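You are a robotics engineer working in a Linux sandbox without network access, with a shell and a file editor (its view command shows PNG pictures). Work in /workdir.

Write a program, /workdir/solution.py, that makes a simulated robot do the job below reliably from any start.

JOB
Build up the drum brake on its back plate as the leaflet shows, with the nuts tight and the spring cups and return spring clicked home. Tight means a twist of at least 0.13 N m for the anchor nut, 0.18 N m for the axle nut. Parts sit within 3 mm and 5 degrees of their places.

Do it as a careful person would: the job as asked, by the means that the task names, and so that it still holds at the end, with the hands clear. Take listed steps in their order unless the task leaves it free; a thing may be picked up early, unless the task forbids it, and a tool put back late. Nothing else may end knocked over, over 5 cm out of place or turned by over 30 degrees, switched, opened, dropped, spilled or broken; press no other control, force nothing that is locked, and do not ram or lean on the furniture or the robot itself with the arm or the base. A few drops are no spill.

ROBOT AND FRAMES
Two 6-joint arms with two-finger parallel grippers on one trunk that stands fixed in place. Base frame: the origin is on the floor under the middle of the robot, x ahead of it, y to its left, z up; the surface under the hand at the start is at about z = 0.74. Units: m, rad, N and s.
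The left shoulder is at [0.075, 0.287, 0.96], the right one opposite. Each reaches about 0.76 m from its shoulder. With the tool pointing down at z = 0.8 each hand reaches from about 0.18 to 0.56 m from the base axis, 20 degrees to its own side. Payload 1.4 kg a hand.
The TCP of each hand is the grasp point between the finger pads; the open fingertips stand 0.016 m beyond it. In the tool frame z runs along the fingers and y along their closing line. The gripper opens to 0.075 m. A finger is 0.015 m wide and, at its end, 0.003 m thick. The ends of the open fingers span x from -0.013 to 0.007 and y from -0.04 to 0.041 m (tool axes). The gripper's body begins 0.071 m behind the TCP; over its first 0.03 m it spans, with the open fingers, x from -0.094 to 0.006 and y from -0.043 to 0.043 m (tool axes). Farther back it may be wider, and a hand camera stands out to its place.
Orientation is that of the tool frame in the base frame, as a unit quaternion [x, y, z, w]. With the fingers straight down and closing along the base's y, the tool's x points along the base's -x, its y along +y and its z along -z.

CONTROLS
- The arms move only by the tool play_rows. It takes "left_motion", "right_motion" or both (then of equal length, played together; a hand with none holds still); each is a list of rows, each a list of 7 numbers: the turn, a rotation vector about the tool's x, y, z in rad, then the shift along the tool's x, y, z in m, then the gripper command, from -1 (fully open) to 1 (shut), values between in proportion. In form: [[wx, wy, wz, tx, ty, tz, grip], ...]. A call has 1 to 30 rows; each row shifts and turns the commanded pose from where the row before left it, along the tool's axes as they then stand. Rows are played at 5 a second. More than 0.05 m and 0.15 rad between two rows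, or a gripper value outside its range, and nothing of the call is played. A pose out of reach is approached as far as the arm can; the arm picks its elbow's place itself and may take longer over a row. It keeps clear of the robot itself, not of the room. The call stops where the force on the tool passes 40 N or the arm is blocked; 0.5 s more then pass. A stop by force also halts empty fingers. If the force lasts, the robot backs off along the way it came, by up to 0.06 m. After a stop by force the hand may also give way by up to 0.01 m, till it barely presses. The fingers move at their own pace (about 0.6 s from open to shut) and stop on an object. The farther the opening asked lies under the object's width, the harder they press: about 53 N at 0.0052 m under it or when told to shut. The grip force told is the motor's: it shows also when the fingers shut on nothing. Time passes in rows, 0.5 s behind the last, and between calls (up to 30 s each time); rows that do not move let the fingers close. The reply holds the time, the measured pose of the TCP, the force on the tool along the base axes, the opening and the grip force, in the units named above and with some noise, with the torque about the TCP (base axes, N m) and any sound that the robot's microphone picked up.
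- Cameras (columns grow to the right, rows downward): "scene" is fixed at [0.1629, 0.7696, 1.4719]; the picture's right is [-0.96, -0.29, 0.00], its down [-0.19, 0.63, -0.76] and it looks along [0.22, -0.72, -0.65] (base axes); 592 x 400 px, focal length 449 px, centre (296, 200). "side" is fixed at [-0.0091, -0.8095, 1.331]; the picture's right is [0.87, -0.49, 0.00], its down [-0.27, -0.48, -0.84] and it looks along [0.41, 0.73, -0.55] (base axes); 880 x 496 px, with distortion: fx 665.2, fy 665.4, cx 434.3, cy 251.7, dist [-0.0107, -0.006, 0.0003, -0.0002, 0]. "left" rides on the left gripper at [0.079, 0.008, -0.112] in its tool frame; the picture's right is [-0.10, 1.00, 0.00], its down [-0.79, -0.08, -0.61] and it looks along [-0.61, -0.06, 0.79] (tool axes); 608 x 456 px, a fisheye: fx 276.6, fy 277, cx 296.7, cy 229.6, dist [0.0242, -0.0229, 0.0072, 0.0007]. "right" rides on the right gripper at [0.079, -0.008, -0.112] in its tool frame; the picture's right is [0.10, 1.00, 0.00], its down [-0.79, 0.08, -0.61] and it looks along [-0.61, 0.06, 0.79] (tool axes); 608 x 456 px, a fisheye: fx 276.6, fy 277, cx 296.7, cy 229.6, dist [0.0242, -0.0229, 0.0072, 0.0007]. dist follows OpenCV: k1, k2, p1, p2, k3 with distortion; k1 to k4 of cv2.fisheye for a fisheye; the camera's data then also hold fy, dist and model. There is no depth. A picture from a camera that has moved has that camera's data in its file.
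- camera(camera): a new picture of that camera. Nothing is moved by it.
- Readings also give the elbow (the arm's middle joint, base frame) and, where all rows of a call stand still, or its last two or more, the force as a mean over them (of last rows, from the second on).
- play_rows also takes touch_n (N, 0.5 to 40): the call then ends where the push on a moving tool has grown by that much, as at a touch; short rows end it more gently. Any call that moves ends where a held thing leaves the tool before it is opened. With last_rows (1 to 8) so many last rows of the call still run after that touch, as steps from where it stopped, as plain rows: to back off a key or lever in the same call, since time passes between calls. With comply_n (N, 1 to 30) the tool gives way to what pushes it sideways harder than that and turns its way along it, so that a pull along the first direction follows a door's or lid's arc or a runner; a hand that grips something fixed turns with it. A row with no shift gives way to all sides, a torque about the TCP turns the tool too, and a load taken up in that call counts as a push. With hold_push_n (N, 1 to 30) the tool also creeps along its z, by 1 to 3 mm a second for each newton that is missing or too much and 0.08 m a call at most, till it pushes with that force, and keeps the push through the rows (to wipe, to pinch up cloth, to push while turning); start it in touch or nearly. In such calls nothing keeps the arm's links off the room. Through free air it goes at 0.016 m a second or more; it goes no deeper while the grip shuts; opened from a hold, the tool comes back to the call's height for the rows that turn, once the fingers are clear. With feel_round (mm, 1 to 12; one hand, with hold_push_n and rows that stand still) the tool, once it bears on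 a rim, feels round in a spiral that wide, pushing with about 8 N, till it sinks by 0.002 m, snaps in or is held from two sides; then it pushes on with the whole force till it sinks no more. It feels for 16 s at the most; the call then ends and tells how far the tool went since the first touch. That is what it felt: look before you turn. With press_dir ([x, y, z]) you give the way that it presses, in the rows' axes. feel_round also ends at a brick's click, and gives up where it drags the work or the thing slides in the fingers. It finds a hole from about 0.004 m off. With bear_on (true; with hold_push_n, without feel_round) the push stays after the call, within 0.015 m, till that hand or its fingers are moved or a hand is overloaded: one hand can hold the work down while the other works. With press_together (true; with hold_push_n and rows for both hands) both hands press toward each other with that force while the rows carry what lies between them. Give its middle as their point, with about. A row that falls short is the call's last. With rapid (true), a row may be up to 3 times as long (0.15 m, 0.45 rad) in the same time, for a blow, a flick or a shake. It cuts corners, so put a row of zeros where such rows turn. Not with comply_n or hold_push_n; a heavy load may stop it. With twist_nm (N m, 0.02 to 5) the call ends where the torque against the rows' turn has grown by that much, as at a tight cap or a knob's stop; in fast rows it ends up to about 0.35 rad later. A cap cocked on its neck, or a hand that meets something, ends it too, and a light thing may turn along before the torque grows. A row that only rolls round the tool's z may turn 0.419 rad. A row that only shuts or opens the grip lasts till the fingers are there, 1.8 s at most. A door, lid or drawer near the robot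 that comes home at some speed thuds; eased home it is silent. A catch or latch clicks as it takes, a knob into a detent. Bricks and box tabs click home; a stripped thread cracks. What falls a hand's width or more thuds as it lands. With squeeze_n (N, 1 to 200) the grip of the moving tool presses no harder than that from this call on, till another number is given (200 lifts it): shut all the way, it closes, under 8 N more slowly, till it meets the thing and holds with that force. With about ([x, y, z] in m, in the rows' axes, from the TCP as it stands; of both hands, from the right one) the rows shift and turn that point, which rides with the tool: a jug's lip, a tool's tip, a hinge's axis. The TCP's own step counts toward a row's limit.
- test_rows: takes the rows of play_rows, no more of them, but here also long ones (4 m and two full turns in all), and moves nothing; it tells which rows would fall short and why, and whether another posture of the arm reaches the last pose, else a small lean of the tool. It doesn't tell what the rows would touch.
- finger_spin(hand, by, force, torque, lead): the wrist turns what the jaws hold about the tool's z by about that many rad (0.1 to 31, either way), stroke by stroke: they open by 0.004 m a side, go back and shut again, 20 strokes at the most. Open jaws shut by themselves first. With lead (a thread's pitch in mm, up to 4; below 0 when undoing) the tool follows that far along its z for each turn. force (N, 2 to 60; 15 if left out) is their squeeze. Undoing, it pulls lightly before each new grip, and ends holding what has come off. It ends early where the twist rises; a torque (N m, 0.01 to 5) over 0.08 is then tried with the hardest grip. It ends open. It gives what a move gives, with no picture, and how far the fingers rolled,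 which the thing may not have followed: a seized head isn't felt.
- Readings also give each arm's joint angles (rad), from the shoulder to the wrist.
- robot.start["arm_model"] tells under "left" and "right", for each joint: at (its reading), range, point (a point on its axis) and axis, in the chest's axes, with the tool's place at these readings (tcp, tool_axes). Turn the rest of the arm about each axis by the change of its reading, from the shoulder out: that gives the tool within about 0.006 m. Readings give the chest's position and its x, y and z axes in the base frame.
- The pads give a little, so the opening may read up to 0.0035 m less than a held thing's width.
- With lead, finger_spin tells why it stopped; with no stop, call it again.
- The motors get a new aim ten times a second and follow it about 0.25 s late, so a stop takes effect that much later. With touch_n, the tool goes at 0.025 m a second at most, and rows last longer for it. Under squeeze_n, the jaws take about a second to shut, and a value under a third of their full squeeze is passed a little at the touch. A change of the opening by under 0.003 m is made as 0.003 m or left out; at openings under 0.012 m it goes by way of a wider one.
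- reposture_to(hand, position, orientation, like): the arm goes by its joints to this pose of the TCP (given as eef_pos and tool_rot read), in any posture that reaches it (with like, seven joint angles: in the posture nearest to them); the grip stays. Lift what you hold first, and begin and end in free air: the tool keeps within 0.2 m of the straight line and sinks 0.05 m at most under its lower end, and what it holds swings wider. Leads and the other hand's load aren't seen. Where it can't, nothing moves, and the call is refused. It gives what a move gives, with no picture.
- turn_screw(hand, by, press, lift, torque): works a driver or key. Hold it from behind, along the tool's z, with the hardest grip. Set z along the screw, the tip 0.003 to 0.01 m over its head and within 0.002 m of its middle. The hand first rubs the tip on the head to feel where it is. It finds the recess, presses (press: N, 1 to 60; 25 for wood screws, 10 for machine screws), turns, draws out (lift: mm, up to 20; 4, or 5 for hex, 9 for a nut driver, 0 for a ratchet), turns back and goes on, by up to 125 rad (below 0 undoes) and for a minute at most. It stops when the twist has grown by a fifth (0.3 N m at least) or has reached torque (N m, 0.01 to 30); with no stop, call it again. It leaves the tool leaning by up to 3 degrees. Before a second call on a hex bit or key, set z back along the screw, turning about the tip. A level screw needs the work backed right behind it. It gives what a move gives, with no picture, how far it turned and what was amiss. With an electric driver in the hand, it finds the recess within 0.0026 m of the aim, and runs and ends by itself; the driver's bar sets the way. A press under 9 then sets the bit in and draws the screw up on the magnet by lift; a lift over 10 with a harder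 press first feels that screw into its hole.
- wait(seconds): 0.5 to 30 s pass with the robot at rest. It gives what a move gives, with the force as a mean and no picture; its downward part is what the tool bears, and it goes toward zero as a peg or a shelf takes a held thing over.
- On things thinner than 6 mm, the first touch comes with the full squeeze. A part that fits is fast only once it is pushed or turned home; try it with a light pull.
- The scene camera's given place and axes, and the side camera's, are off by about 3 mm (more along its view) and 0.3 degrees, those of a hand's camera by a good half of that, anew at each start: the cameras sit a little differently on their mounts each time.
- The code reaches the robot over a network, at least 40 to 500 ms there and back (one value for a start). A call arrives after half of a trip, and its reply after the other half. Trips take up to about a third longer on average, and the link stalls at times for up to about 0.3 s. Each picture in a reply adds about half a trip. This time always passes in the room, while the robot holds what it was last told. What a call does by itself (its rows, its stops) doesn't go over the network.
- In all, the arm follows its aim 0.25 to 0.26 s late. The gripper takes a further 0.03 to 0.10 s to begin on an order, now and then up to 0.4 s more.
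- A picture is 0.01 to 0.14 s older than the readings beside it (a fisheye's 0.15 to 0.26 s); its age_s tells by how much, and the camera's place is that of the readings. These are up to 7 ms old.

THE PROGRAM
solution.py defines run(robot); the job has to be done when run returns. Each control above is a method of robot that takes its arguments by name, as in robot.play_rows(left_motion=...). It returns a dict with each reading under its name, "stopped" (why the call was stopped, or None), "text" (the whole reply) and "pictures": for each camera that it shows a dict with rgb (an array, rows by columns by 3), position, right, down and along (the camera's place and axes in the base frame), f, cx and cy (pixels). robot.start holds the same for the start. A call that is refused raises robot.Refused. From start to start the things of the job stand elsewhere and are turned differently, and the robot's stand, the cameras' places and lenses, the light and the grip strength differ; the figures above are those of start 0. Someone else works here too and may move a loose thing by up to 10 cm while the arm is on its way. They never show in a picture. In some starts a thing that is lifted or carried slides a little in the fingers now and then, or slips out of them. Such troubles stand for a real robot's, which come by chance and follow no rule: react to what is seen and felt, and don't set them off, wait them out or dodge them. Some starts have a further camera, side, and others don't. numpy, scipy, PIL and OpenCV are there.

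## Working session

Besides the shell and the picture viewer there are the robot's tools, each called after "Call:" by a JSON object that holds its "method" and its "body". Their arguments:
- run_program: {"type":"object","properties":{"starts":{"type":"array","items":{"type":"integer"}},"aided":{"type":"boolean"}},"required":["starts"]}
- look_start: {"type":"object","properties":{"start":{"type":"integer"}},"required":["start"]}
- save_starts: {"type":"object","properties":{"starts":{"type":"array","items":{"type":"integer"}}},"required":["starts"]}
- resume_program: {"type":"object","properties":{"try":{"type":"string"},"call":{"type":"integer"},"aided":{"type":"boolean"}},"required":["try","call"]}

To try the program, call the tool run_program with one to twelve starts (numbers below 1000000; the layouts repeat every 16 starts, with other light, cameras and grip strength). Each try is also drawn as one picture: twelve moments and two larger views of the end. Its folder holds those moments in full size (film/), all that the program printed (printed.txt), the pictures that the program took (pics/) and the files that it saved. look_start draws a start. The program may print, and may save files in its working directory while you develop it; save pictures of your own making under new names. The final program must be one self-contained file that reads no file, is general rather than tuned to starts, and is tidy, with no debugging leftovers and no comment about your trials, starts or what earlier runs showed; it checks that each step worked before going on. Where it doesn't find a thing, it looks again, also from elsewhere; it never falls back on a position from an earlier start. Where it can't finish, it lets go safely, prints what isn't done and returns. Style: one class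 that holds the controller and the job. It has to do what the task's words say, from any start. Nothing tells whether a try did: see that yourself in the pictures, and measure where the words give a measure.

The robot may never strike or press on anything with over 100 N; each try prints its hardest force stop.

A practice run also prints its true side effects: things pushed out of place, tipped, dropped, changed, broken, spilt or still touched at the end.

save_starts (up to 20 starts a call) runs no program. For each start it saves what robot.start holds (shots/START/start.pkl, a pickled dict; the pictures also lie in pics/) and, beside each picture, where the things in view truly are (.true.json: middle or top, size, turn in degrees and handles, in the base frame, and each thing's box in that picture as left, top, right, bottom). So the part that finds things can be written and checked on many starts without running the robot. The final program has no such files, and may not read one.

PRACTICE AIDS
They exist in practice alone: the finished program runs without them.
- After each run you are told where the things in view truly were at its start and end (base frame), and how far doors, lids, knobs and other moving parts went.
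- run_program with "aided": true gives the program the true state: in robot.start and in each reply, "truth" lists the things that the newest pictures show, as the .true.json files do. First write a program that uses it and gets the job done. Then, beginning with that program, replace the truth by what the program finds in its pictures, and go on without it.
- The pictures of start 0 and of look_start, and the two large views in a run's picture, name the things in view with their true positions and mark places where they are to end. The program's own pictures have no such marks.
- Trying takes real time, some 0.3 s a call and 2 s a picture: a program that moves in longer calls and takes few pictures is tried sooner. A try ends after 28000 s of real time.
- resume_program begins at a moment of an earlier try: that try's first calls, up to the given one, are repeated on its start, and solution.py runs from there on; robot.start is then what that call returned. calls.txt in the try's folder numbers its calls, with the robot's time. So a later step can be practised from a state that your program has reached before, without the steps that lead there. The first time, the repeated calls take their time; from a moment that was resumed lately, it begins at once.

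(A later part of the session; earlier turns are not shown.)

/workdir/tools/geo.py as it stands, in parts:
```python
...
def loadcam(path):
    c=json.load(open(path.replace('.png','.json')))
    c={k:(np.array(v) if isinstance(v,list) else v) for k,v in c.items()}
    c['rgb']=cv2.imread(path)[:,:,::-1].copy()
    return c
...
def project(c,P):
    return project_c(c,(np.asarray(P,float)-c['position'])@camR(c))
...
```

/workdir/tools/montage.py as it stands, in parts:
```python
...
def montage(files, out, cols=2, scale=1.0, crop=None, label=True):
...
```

```bash
cd /workdir; ls; ls tools runs; cat tools/base.py
```

```text
pics
runs
shots
solution.py
start0
tmp
tools
runs:
002_start7
003_start0
004_start0
005_start13
005_start14
005_start4
005_start5
006_start0
006_start1
006_start16
006_start3
007_start0
007_start3
007_start4

tools:
ba0.py
ba1.py
base.py
geo.py
montage.py
plot.py
import numpy as np, pickle, time
from scipy.spatial.transform import Rotation as Rot
np.set_printoptions(precision=4,suppress=True,linewidth=200)
DOWN=np.array([[-1,0,0],[0,1,0],[0,0,-1.]])
def rz(a): return Rot.from_euler('z',a).as_matrix()
def ry(a): return Rot.from_euler('y',a).as_matrix()
def rx(a): return Rot.from_euler('x',a).as_matrix()
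class B:
    def __init__(s,robot):
        s.r=robot; s.last=robot.start; s.cmd={h:s.pose(h) for h in('left','right')}; s.g={'left':-1,'right':-1}; s.log=[]
    def pose(s,h): return np.array(s.last[h+'_eef_pos']),Rot.from_quat(s.last[h+'_tool_rot']).as_matrix()
    def rows(s,h,p,R,step=0.03,turn=0.12,n=None):
        p0,R0=s.cmd[h]; w=Rot.from_matrix(R0.T@R).as_rotvec()
        if n is None: n=max(1,int(np.ceil(max(np.linalg.norm(p-p0)/step,np.linalg.norm(w)/turn))))
        out=[]; Rk=R0
        for k in range(n):
            out.append([*(w/n),*(Rk.T@(p-p0)/n),s.g[h]]); Rk=Rk@Rot.from_rotvec(w/n).as_matrix()
        return [[float(v) for v in r] for r in out]
    def go(s,h,p,R,step=0.03,turn=0.12,hold=0,quiet=False,**kw):
        p=np.array(p,float); rows=s.rows(h,p,R,step,turn)+[[0,0,0,0,0,0,s.g[h]]]*hold
        for i in range(0,len(rows),30):
            s.last=s.r.play_rows(**{h+'_motion':rows[i:i+30]},**kw)
        s.cmd[h]=(p,R); pm,Rm=s.pose(h)
        if not quiet: print(h,'t',s.last['time_s'],'cmd',p,'err mm',(pm-p)*1e3,'deg',np.degrees(Rot.from_matrix(Rm@R.T).as_rotvec()),'F',s.last[h+'_contact_force'],s.last['stopped'],list(s.last.get('pictures',{})))
        return s.last
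    def cam(s,c):
        r=s.r.camera(camera=c); return r
SIDE={'left':-1,'right':1}
LO=np.array([-2.583,-1.535,0.035,-1.535,0.035,-2.059]); HI=np.array([3.019,2.059,3.054,1.535,3.106,2.059])
def fk(h,q,links=False):
    s=SIDE[h]; Y=rz(s*q[0]); a3=q[1]+q[2]-np.pi/2; a4=a3+q[3]-np.pi/2
    p2=np.array([0.06,-0.3*s,0.96])+Y@[0.02,0,0]; p3=p2+Y@ry(q[1])@[0,0,0.264]; p4=p3+Y@ry(a3)@[0.245,0,0.06]; p5=p4+Y@ry(a4)@[0,0,-0.074]
    R=Y@ry(a4)@rx(-s*(q[4]-np.pi/2))@rz(-s*q[5])@DOWN; p=p5+R@[0.044,0,0.1663]
    return (p,R,[p2,p3,p4,p5]) if links else (p,R)
def ik(h,p,R):
    s=SIDE[h]; w=p-R@[0.044,0,0.1663]-[0.06,-0.3*s,0.96]; yaw=np.arctan2(w[1],w[0])
    a4,b,c=Rot.from_matrix(rz(-yaw)@R@DOWN).as_euler('YXZ')
    r=np.hypot(w[0],w[1])-0.02+0.074*np.sin(a4); z=w[2]+0.074*np.cos(a4)
    L1,L2=0.264,np.hypot(0.245,0.06); d=np.hypot(r,z); cs=(d*d-L1*L1-L2*L2)/(2*L1*L2)
    if abs(cs)>1: return None
    e=np.arccos(cs); q2=np.arctan2(r,z)-np.arctan2(L2*np.sin(e),L1+L2*np.cos(e)); q3=e+np.arctan2(0.06,0.245)
    q=np.array([s*yaw,q2,q3,a4-q2-q3+np.pi,np.pi/2-s*b,-s*c])
    return q if np.all(q>LO) and np.all(q<HI) else None
def jac(h,q):
    p,R=fk(h,q); J=np.zeros((6,6))
    for j in range(6):
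        d=np.zeros(6); d[j]=1e-6; p1,R1=fk(h,q+d); J[:3,j]=(p1-p)/1e-6; J[3:,j]=Rot.from_matrix(R1@R.T).as_rotvec()/1e-6
    return J
```

```bash
cd /workdir; cat tools/geo.py tools/montage.py; ls runs/007_start4 runs/007_start4/pics; cat solution.py | sed -n '150,260p'
```

```text
import numpy as np, cv2, json, pickle
from scipy.spatial.transform import Rotation as Rot
def loadcam(path):
    c=json.load(open(path.replace('.png','.json')))
    c={k:(np.array(v) if isinstance(v,list) else v) for k,v in c.items()}
    c['rgb']=cv2.imread(path)[:,:,::-1].copy()
    return c
def camR(c):
    R=np.array([c['right'],c['down'],c['along']]).T
    u,_,v=np.linalg.svd(R); return u@v
def project_c(c,P):
    P=np.asarray(P,float); x,y,z=P[...,0],P[...,1],P[...,2]
    fy=c.get('fy',c['f'])
    if c.get('model')=='fisheye':
        r=np.hypot(x,y)+1e-12; th=np.arctan2(r,z); k=c['dist']; t2=th*th
        d=th*(1+t2*(k[0]+t2*(k[1]+t2*(k[2]+t2*k[3]))))
        a,b=x/r*d,y/r*d
    else:
        a,b=x/z,y/z
        if 'dist' in c:
            k1,k2,p1,p2,k3=c['dist']; r2=a*a+b*b; g=1+r2*(k1+r2*(k2+r2*k3))
            a,b=a*g+2*p1*a*b+p2*(r2+2*a*a), b*g+p1*(r2+2*b*b)+2*p2*a*b
    return np.stack([c['f']*a+c['cx'],fy*b+c['cy']],-1)
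def project(c,P):
    return project_c(c,(np.asarray(P,float)-c['position'])@camR(c))
def ray_c(c,uv):
    uv=np.asarray(uv,float); fy=c.get('fy',c['f'])
    a=(uv[...,0]-c['cx'])/c['f']; b=(uv[...,1]-c['cy'])/fy
    if c.get('model')=='fisheye':
        d=np.hypot(a,b)+1e-12; th=d.copy(); k=c['dist']
        for _ in range(12):
            t2=th*th; th=d/(1+t2*(k[0]+t2*(k[1]+t2*(k[2]+t2*k[3]))))
        return np.stack([a/d*np.sin(th),b/d*np.sin(th),np.cos(th)],-1)
    x,y=a.copy(),b.copy()
    if 'dist' in c:
        k1,k2,p1,p2,k3=c['dist']
        for _ in range(12):
            r2=x*x+y*y; g=1+r2*(k1+r2*(k2+r2*k3))
            x,y=(a-2*p1*x*y-p2*(r2+2*x*x))/g,(b-p1*(r2+2*y*y)-2*p2*x*y)/g
    v=np.stack([x,y,np.ones_like(x)],-1); return v/np.linalg.norm(v,axis=-1,keepdims=True)
def ray(c,uv): return ray_c(c,uv)@camR(c).T
def onz(c,uv,z):
    d=ray(c,uv); return c['position']+d*((z-c['position'][2])/d[...,2])[...,None]
def tri(cs,uvs):
    A=np.zeros((3,3)); b=np.zeros(3)
    for c,uv in zip(cs,uvs):
        d=ray(c,uv); M=np.eye(3)-np.outer(d,d); A+=M; b+=M@c['position']
    return np.linalg.solve(A,b)
def ortho(c,x0,x1,y0,y1,z,res=0.001):
    # picture up = +x, left = +y
    xs=np.arange(x1,x0,-res); ys=np.arange(y1,y0,-res)
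    X,Y=np.meshgrid(xs,ys,indexing='ij'); P=np.stack([X,Y,np.full_like(X,z)],-1)
    uv=project(c,P).astype(np.float32)
    return cv2.remap(c['rgb'],uv[...,0],uv[...,1],cv2.INTER_CUBIC)
import sys, cv2, numpy as np
def montage(files, out, cols=2, scale=1.0, crop=None, label=True):
    ims=[]
    for f in files:
        im=cv2.imread(f) if isinstance(f,str) else f
        if crop: im=im[crop[1]:crop[3],crop[0]:crop[2]]
        im=cv2.resize(im,None,fx=scale,fy=scale,interpolation=cv2.INTER_CUBIC if scale>1 else cv2.INTER_AREA)
        if label and isinstance(f,str): cv2.putText(im,f[-34:],(3,14),cv2.FONT_HERSHEY_SIMPLEX,0.45,(0,255,255),1)
        ims.append(im)
    h=max(i.shape[0] for i in ims); w=max(i.shape[1] for i in ims)
    rows=(len(ims)+cols-1)//cols
    M=np.zeros((rows*h,cols*w,3),np.uint8)
    for k,im in enumerate(ims):
        M[(k//cols)*h:(k//cols)*h+im.shape[0],(k%cols)*w:(k%cols)*w+im.shape[1]]=im
    cv2.imwrite(out,M)
if __name__=='__main__':
    import argparse
    a=argparse.ArgumentParser(); a.add_argument('files',nargs='+'); a.add_argument('-o',default='/workdir/tmp/m.png'); a.add_argument('-c',type=int,default=2); a.add_argument('-s',type=float,default=1); a.add_argument('--crop',type=int,nargs=4)
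    a=a.parse_args(); montage(a.files,a.o,a.c,a.s,a.crop)
runs/007_start4:
calls.txt
film
film.png
log.pkl
log.txt
pics
printed.txt
solution.py

runs/007_start4/pics:
000_left.json
000_left.png
000_right.json
000_right.png
000_scene.json
000_scene.png
000_side.json
000_side.png
008_right.json
008_right.png
009_left.json
009_left.png
011_right.json
011_right.png
012_left.json
012_left.png
015_right.json
015_right.png
016_left.json
016_left.png
018_right.json
018_right.png
019_left.json
019_left.png
022_right.json
022_right.png
023_left.json
023_left.png
025_right.json
025_right.png
026_left.json
026_left.png
029_right.json
029_right.png
030_left.json
030_left.png
032_right.json
032_right.png
033_left.json
033_left.png
036_right.json
036_right.png
038_right.json
038_right.png
```

```bash
cd /workdir; cat runs/007_start4/solution.py | sed -n '52,140p'; python tools/montage.py runs/007_start4/pics/0{08,11,15,18,22,25}_right.png -c 3 -s 1
```

```text
    sp=[t['centre'] for t in T if t['name']=='blue steady spring']
    pc=np.array([max(sp,key=lambda c:c[1])[0]-0.025,np.mean([c[1] for c in sp])-0.005])
    def go(h,p,R,**kw):
        p0,R0=b.cmd[h]; w=Rot.from_matrix(R0.T@R).as_rotvec()
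        if any(ik(h,p0+(np.array(p)-p0)*t,R0@Rot.from_rotvec(w*t).as_matrix()) is None for t in np.linspace(0.1,1,10)): print('skip',h,p); return False
        b.go(h,p,R,**{**dict(step=0.045,turn=0.14,hold=1,quiet=True),**kw}); return True
    def rec(h,tag):
        r=b.last; L.append((tag,b.cmd[h],b.pose(h),{k:v for k,v in r.items() if k not in('pictures','truth')}))
    go('left',[0.3,0.3,0.98],DOWN); go('right',[0.3,-0.3,0.98],DOWN)
    if pc[0]>0.58:
        go('right',[0.36,-0.15,1.02],rz(0.6)@ry(-0.8)@DOWN)
        go('right',[0.35,-0.07,1.02],rz(1.45)@ry(-1.35)@DOWN)
        for a,g in ((0,-1),(0,1),(0.7,-1),(-0.8,-1),(-1.57,-1),(-1.57,1),(-1.57,0),(-2.3,-1)):
            b.g['left']=g; R=rz(a)@DOWN
            if go('left',np.array([0.36,0.14,0.90])+R@[0.03,0,0],R,hold=4): b.cam('right'); rec('left','hand'); b.cam('left')
        b.g['left']=-1
        # viewer sees the fingers from below their tips
        for a in (-0.9,-0.3):
          R=rz(-1.45)@ry(a)@DOWN
          if go('left',[0.37,0.06,0.95],R,hold=4): b.cam('right'); rec('left','hand')
    elif pc[0]<0.42:
        h='right'; b.g[h]=1; R=ry(-0.2)@DOWN; p=np.array([0.4,-0.19,0.80]); go(h,p,R)
        for dz in list(range(0,80,4))+list(range(80,0,-8)):
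            go(h,p-[0,0,0.015+dz*1e-3],R,hold=3); rec(h,'press'); r=b.last
            print(dz,b.pose(h)[0]*1e3,r[h+'_mean force'],r[h+'_wrist_torque'],r['stopped'],file=out)
            if r['stopped'] or r[h+'_mean force'][2]>30: break
        b.cmd[h]=b.pose(h); go(h,p+[0,0,0.03],R); print(b.pose(h),file=out)
        for k in range(2):
            r=robot.play_rows(right_motion=[[0,0,0,0,0,0.004,1]]*25,touch_n=3); b.last=r; print(r['text'],file=out)
            r=robot.play_rows(right_motion=[[0,0,0,0,0,0,1]]*5); b.last=r; print(b.pose(h)[0],r[h+'_mean force'],file=out)
            r=robot.play_rows(right_motion=[[0,0,0,0,0,0,1]]*15,hold_push_n=10); b.last=r; print(r['text'],file=out)
            r=robot.play_rows(right_motion=[[0,0,0,0,0,0,1]]*5); b.last=r; print(b.pose(h)[0],r[h+'_mean force'],file=out)
            r=robot.play_rows(right_motion=[[0,0,0,0,0,-0.01,1]]*4); b.last=r; print(b.pose(h)[0],file=out)
    else:
        h='right'; R=rz(0.5)@ry(-0.4)@DOWN; p=np.array([*pc,0.94]); go(h,p,R); b.cam(h)
        p[2]=0.86; go(h,p,R,step=0.01); b.cam(h); b.g[h]=1; go(h,p,R,hold=6); b.cam(h); b.cam('scene')
        for k in range(1,14):
            go(h,p-np.array([0.88,0.48,0])*0.005*k,R,hold=3); rec(h,'pull'); r=b.last
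            print(k,b.pose(h)[0]*1e3,r[h+'_mean force'],r[h+'_wrist_torque'],r[h+'_grip_width'],r['stopped'],file=out)
            if r['stopped'] or np.linalg.norm(r[h+'_mean force'])>30: break
        b.cam(h); b.cam('scene'); b.g[h]=-1; go(h,p,R,hold=4); go(h,p+[0,0,0.08],R)
    pickle.dump(L,open('log.pkl','wb'))
```

View /workdir/tmp/m.png

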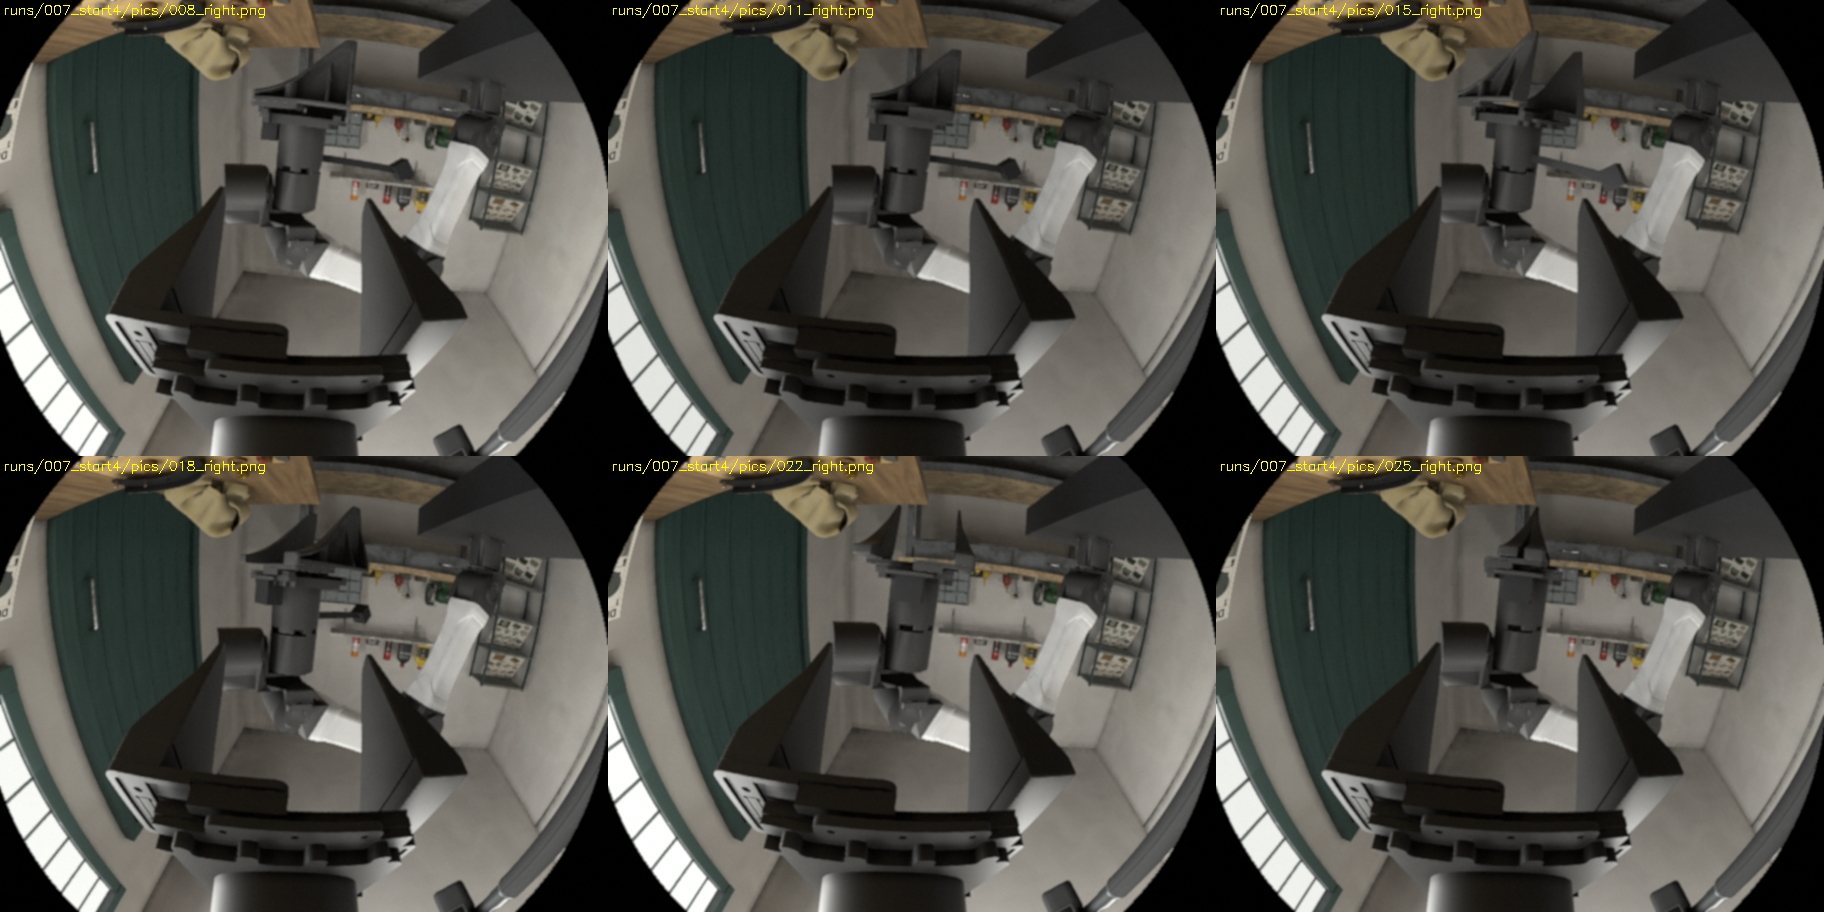

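View /workdir/start0/pics/000_scene.png

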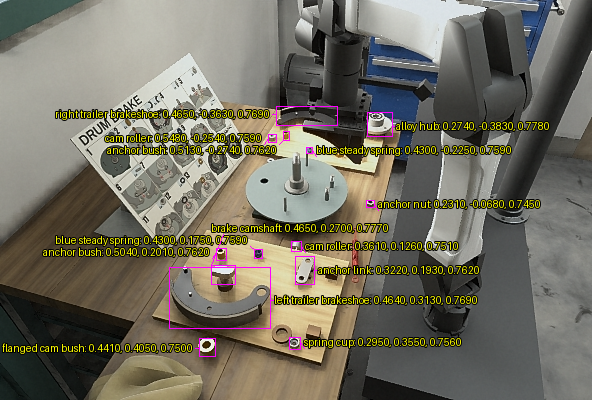

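```bash
cd /workdir; cat > tmp/handview.py <<'E'
import sys; sys.path.insert(0,'tools')
from geo import *
from montage import montage
import glob
L=pickle.load(open('runs/007_start4/log.pkl','rb'))
fs=sorted(glob.glob('runs/007_start4/pics/*_right.png'))[1:]
ims=[]
def view(i,plane,off):
    c=loadcam(fs[i]); p,R=L[i][2]
    res=0.0004
    a=np.arange(-0.13,0.13,res); z=np.arange(-0.22,0.05,res)
    A,Z=np.meshgrid(a,z)
    P=np.stack([A,np.full_like(A,off),Z],-1) if plane=='x' else np.stack([np.full_like(A,off),A,Z],-1)
    uv=project(c,P@R.T+p).astype(np.float32)
    im=cv2.remap(c['rgb'],uv[...,0],uv[...,1],cv2.INTER_CUBIC)[:,:,::-1]
    im=(255*(im/255.)**0.6).astype(np.uint8).copy()
    for v in np.arange(-0.12,0.13,0.02):
        x=int((v+0.13)/res); cv2.line(im,(x,0),(x,im.shape[0]),(0,255,255) if abs(v)<1e-6 else (0,140,140),1); cv2.putText(im,'%d'%round(v*1e3),(x+2,12),0,0.4,(0,0,255),1)
    for v in np.arange(-0.2,0.05,0.02):
        y=int((v+0.22)/res); cv2.line(im,(0,y),(im.shape[1],y),(0,255,255) if abs(v)<1e-6 else (0,140,140),1); cv2.putText(im,'%d'%round(v*1e3),(2,y-2),0,0.4,(0,0,255),1)
    print(i,(c['position']-p)@R, L[i][3]['left_grip_width'])
    return im
montage([view(1,'x',0),view(4,'y',-0.01),view(5,'y',-0.01)],'tmp/m.png',3)
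E
python tmp/handview.py
```

```text
1 [-0.01593033 -0.33915403 -0.07685828] 0.0
4 [-0.36637936 -0.02939725 -0.08018321] 0.0747
5 [-0.36620758 -0.02714346 -0.08030622] 0.0
```

View /workdir/tmp/m.png

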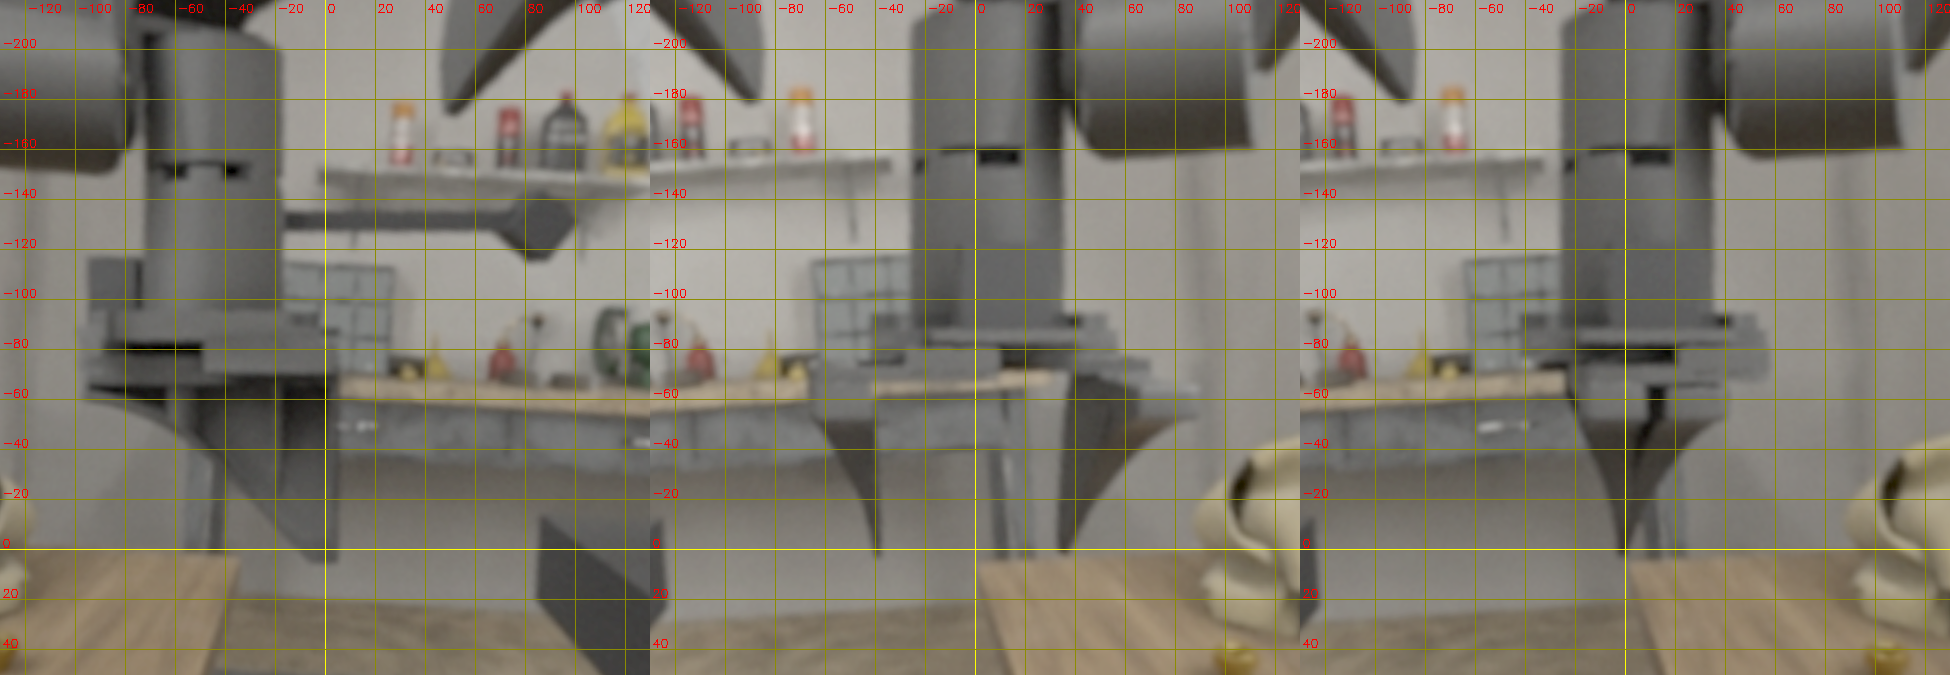

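```bash
cd /workdir
ls runs/004_start0/pics/*.png | xargs -n1 basename | tr '\n' ' '; echo; ls runs/006_start3/pics/*.png | xargs -n1 basename | tr '\n' ' '; python tools/montage.py $(ls runs/006_start3/pics/*_left.png | sed -n '2,21p') -c 5 -s 0.62
```

```text
000_left.png 000_right.png 000_scene.png 000_side.png 004_left.png 006_left.png 008_left.png 011_left.png 013_left.png 015_left.png 018_left.png 020_left.png 025_left.png 028_left.png 030_left.png 032_left.png 035_left.png 037_left.png 040_left.png 045_right.png 047_right.png 050_right.png 052_right.png 055_right.png 057_right.png 059_right.png 062_right.png 067_right.png 069_right.png 072_right.png 074_right.png 076_right.png 079_right.png 081_right.png 
000_left.png 000_right.png 000_scene.png 000_side.png 004_left.png 007_left.png 009_left.png 012_left.png 014_left.png 016_left.png 019_left.png 021_left.png 023_left.png 026_left.png 028_left.png 030_left.png 032_left.png 035_left.png 037_left.png 040_left.png 042_left.png 044_left.png 048_right.png 050_right.png 053_right.png 055_right.png 057_right.png 060_right.png 062_right.png 065_right.png 067_right.png 069_right.png 071_right.png 074_right.png 076_right.png 078_right.png 081_right.png 083_right.png 085_right.png 088_right.png 090_right.png 092_right.png 095_right.png 
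```

View /workdir/tmp/m.png

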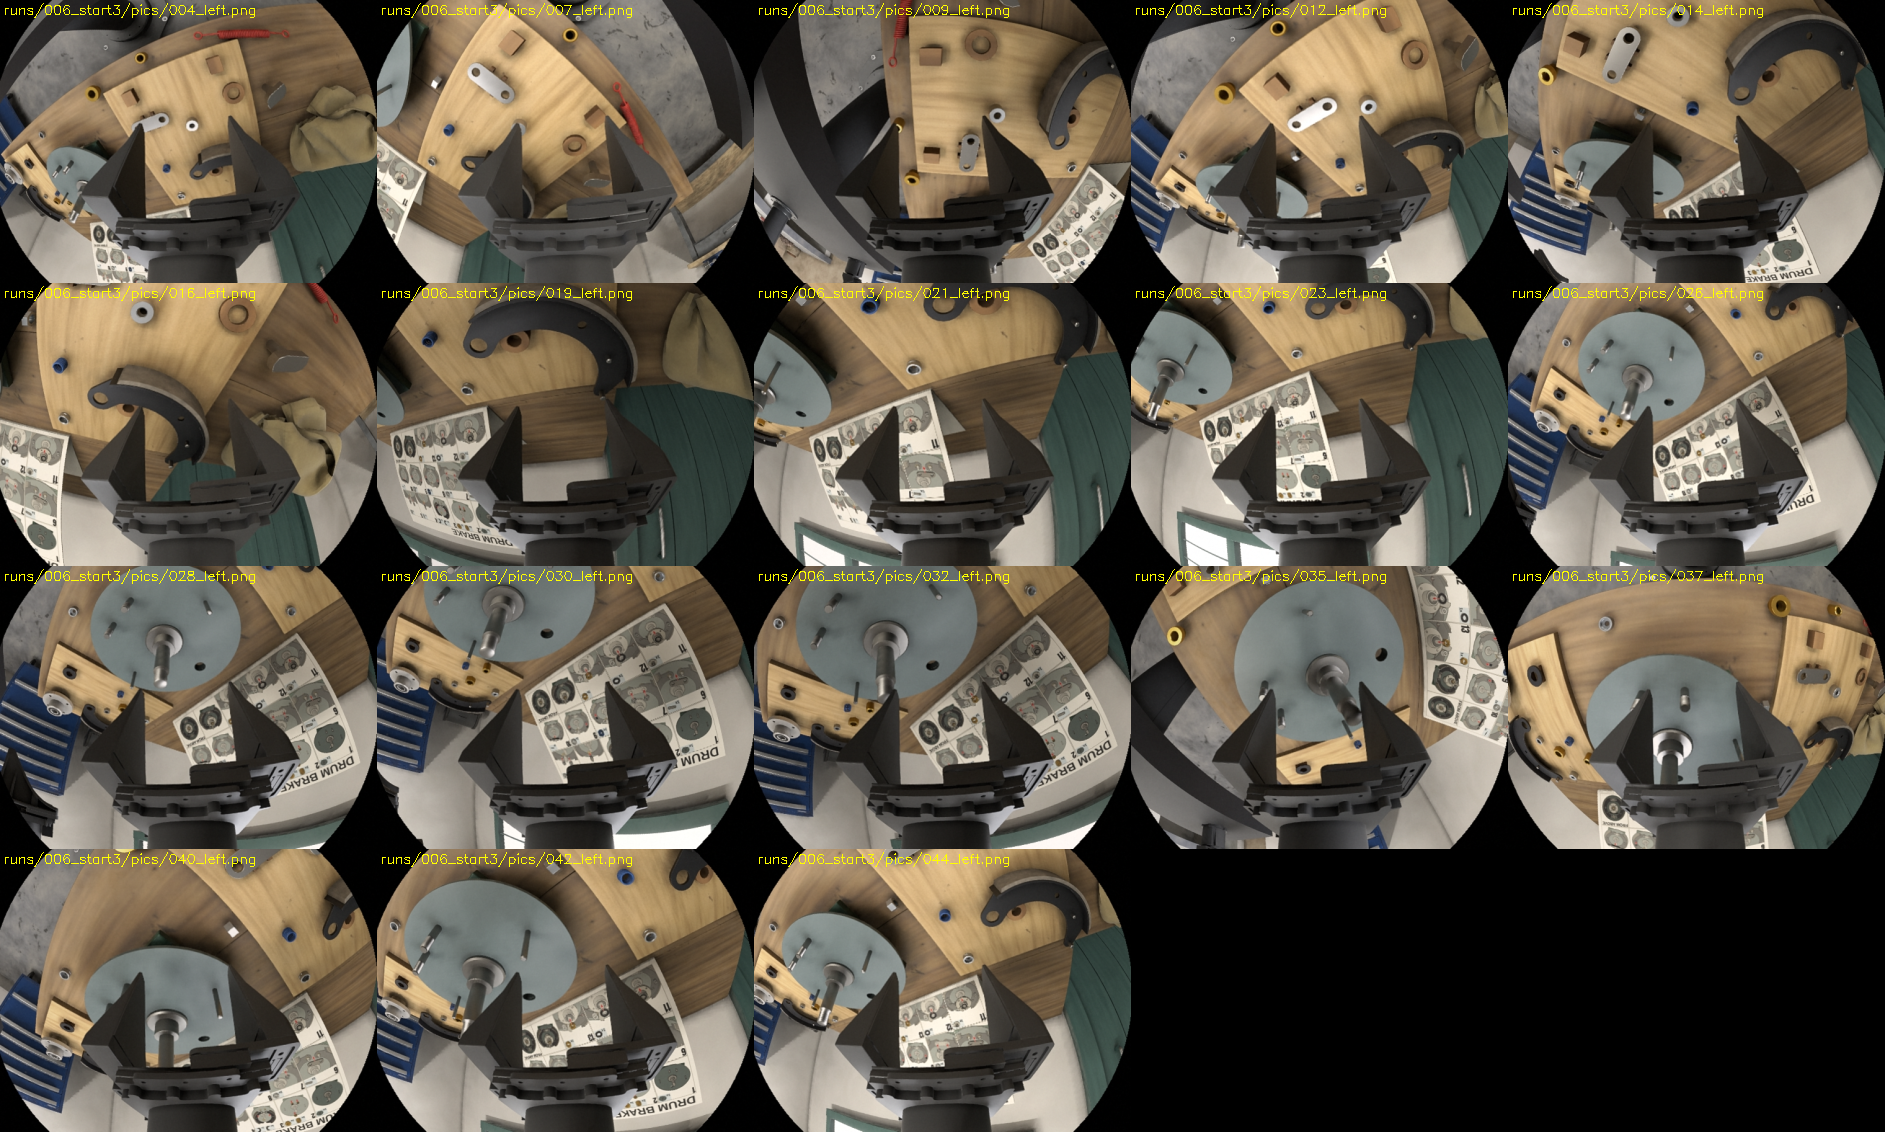

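```bash
cd /workdir; python - <<'E'
import sys; sys.path.insert(0,'tools')
from montage import montage
import cv2,numpy as np
def cr(f,x0,y0,x1,y1,s): 
    im=cv2.imread(f)[y0:y1,x0:x1]; im=(255*(im/255.)**0.8).astype(np.uint8); return cv2.resize(im,None,fx=s,fy=s,interpolation=cv2.INTER_CUBIC)
montage([cr('runs/006_start3/pics/032_left.png',50,0,370,230,3),cr('runs/006_start3/pics/042_left.png',30,40,350,300,3),cr('runs/006_start3/pics/019_left.png',120,0,440,200,3),cr('runs/006_start3/pics/014_left.png',40,0,360,200,3)],'tmp/m.png',2)
E
```

```text
(no output)
```

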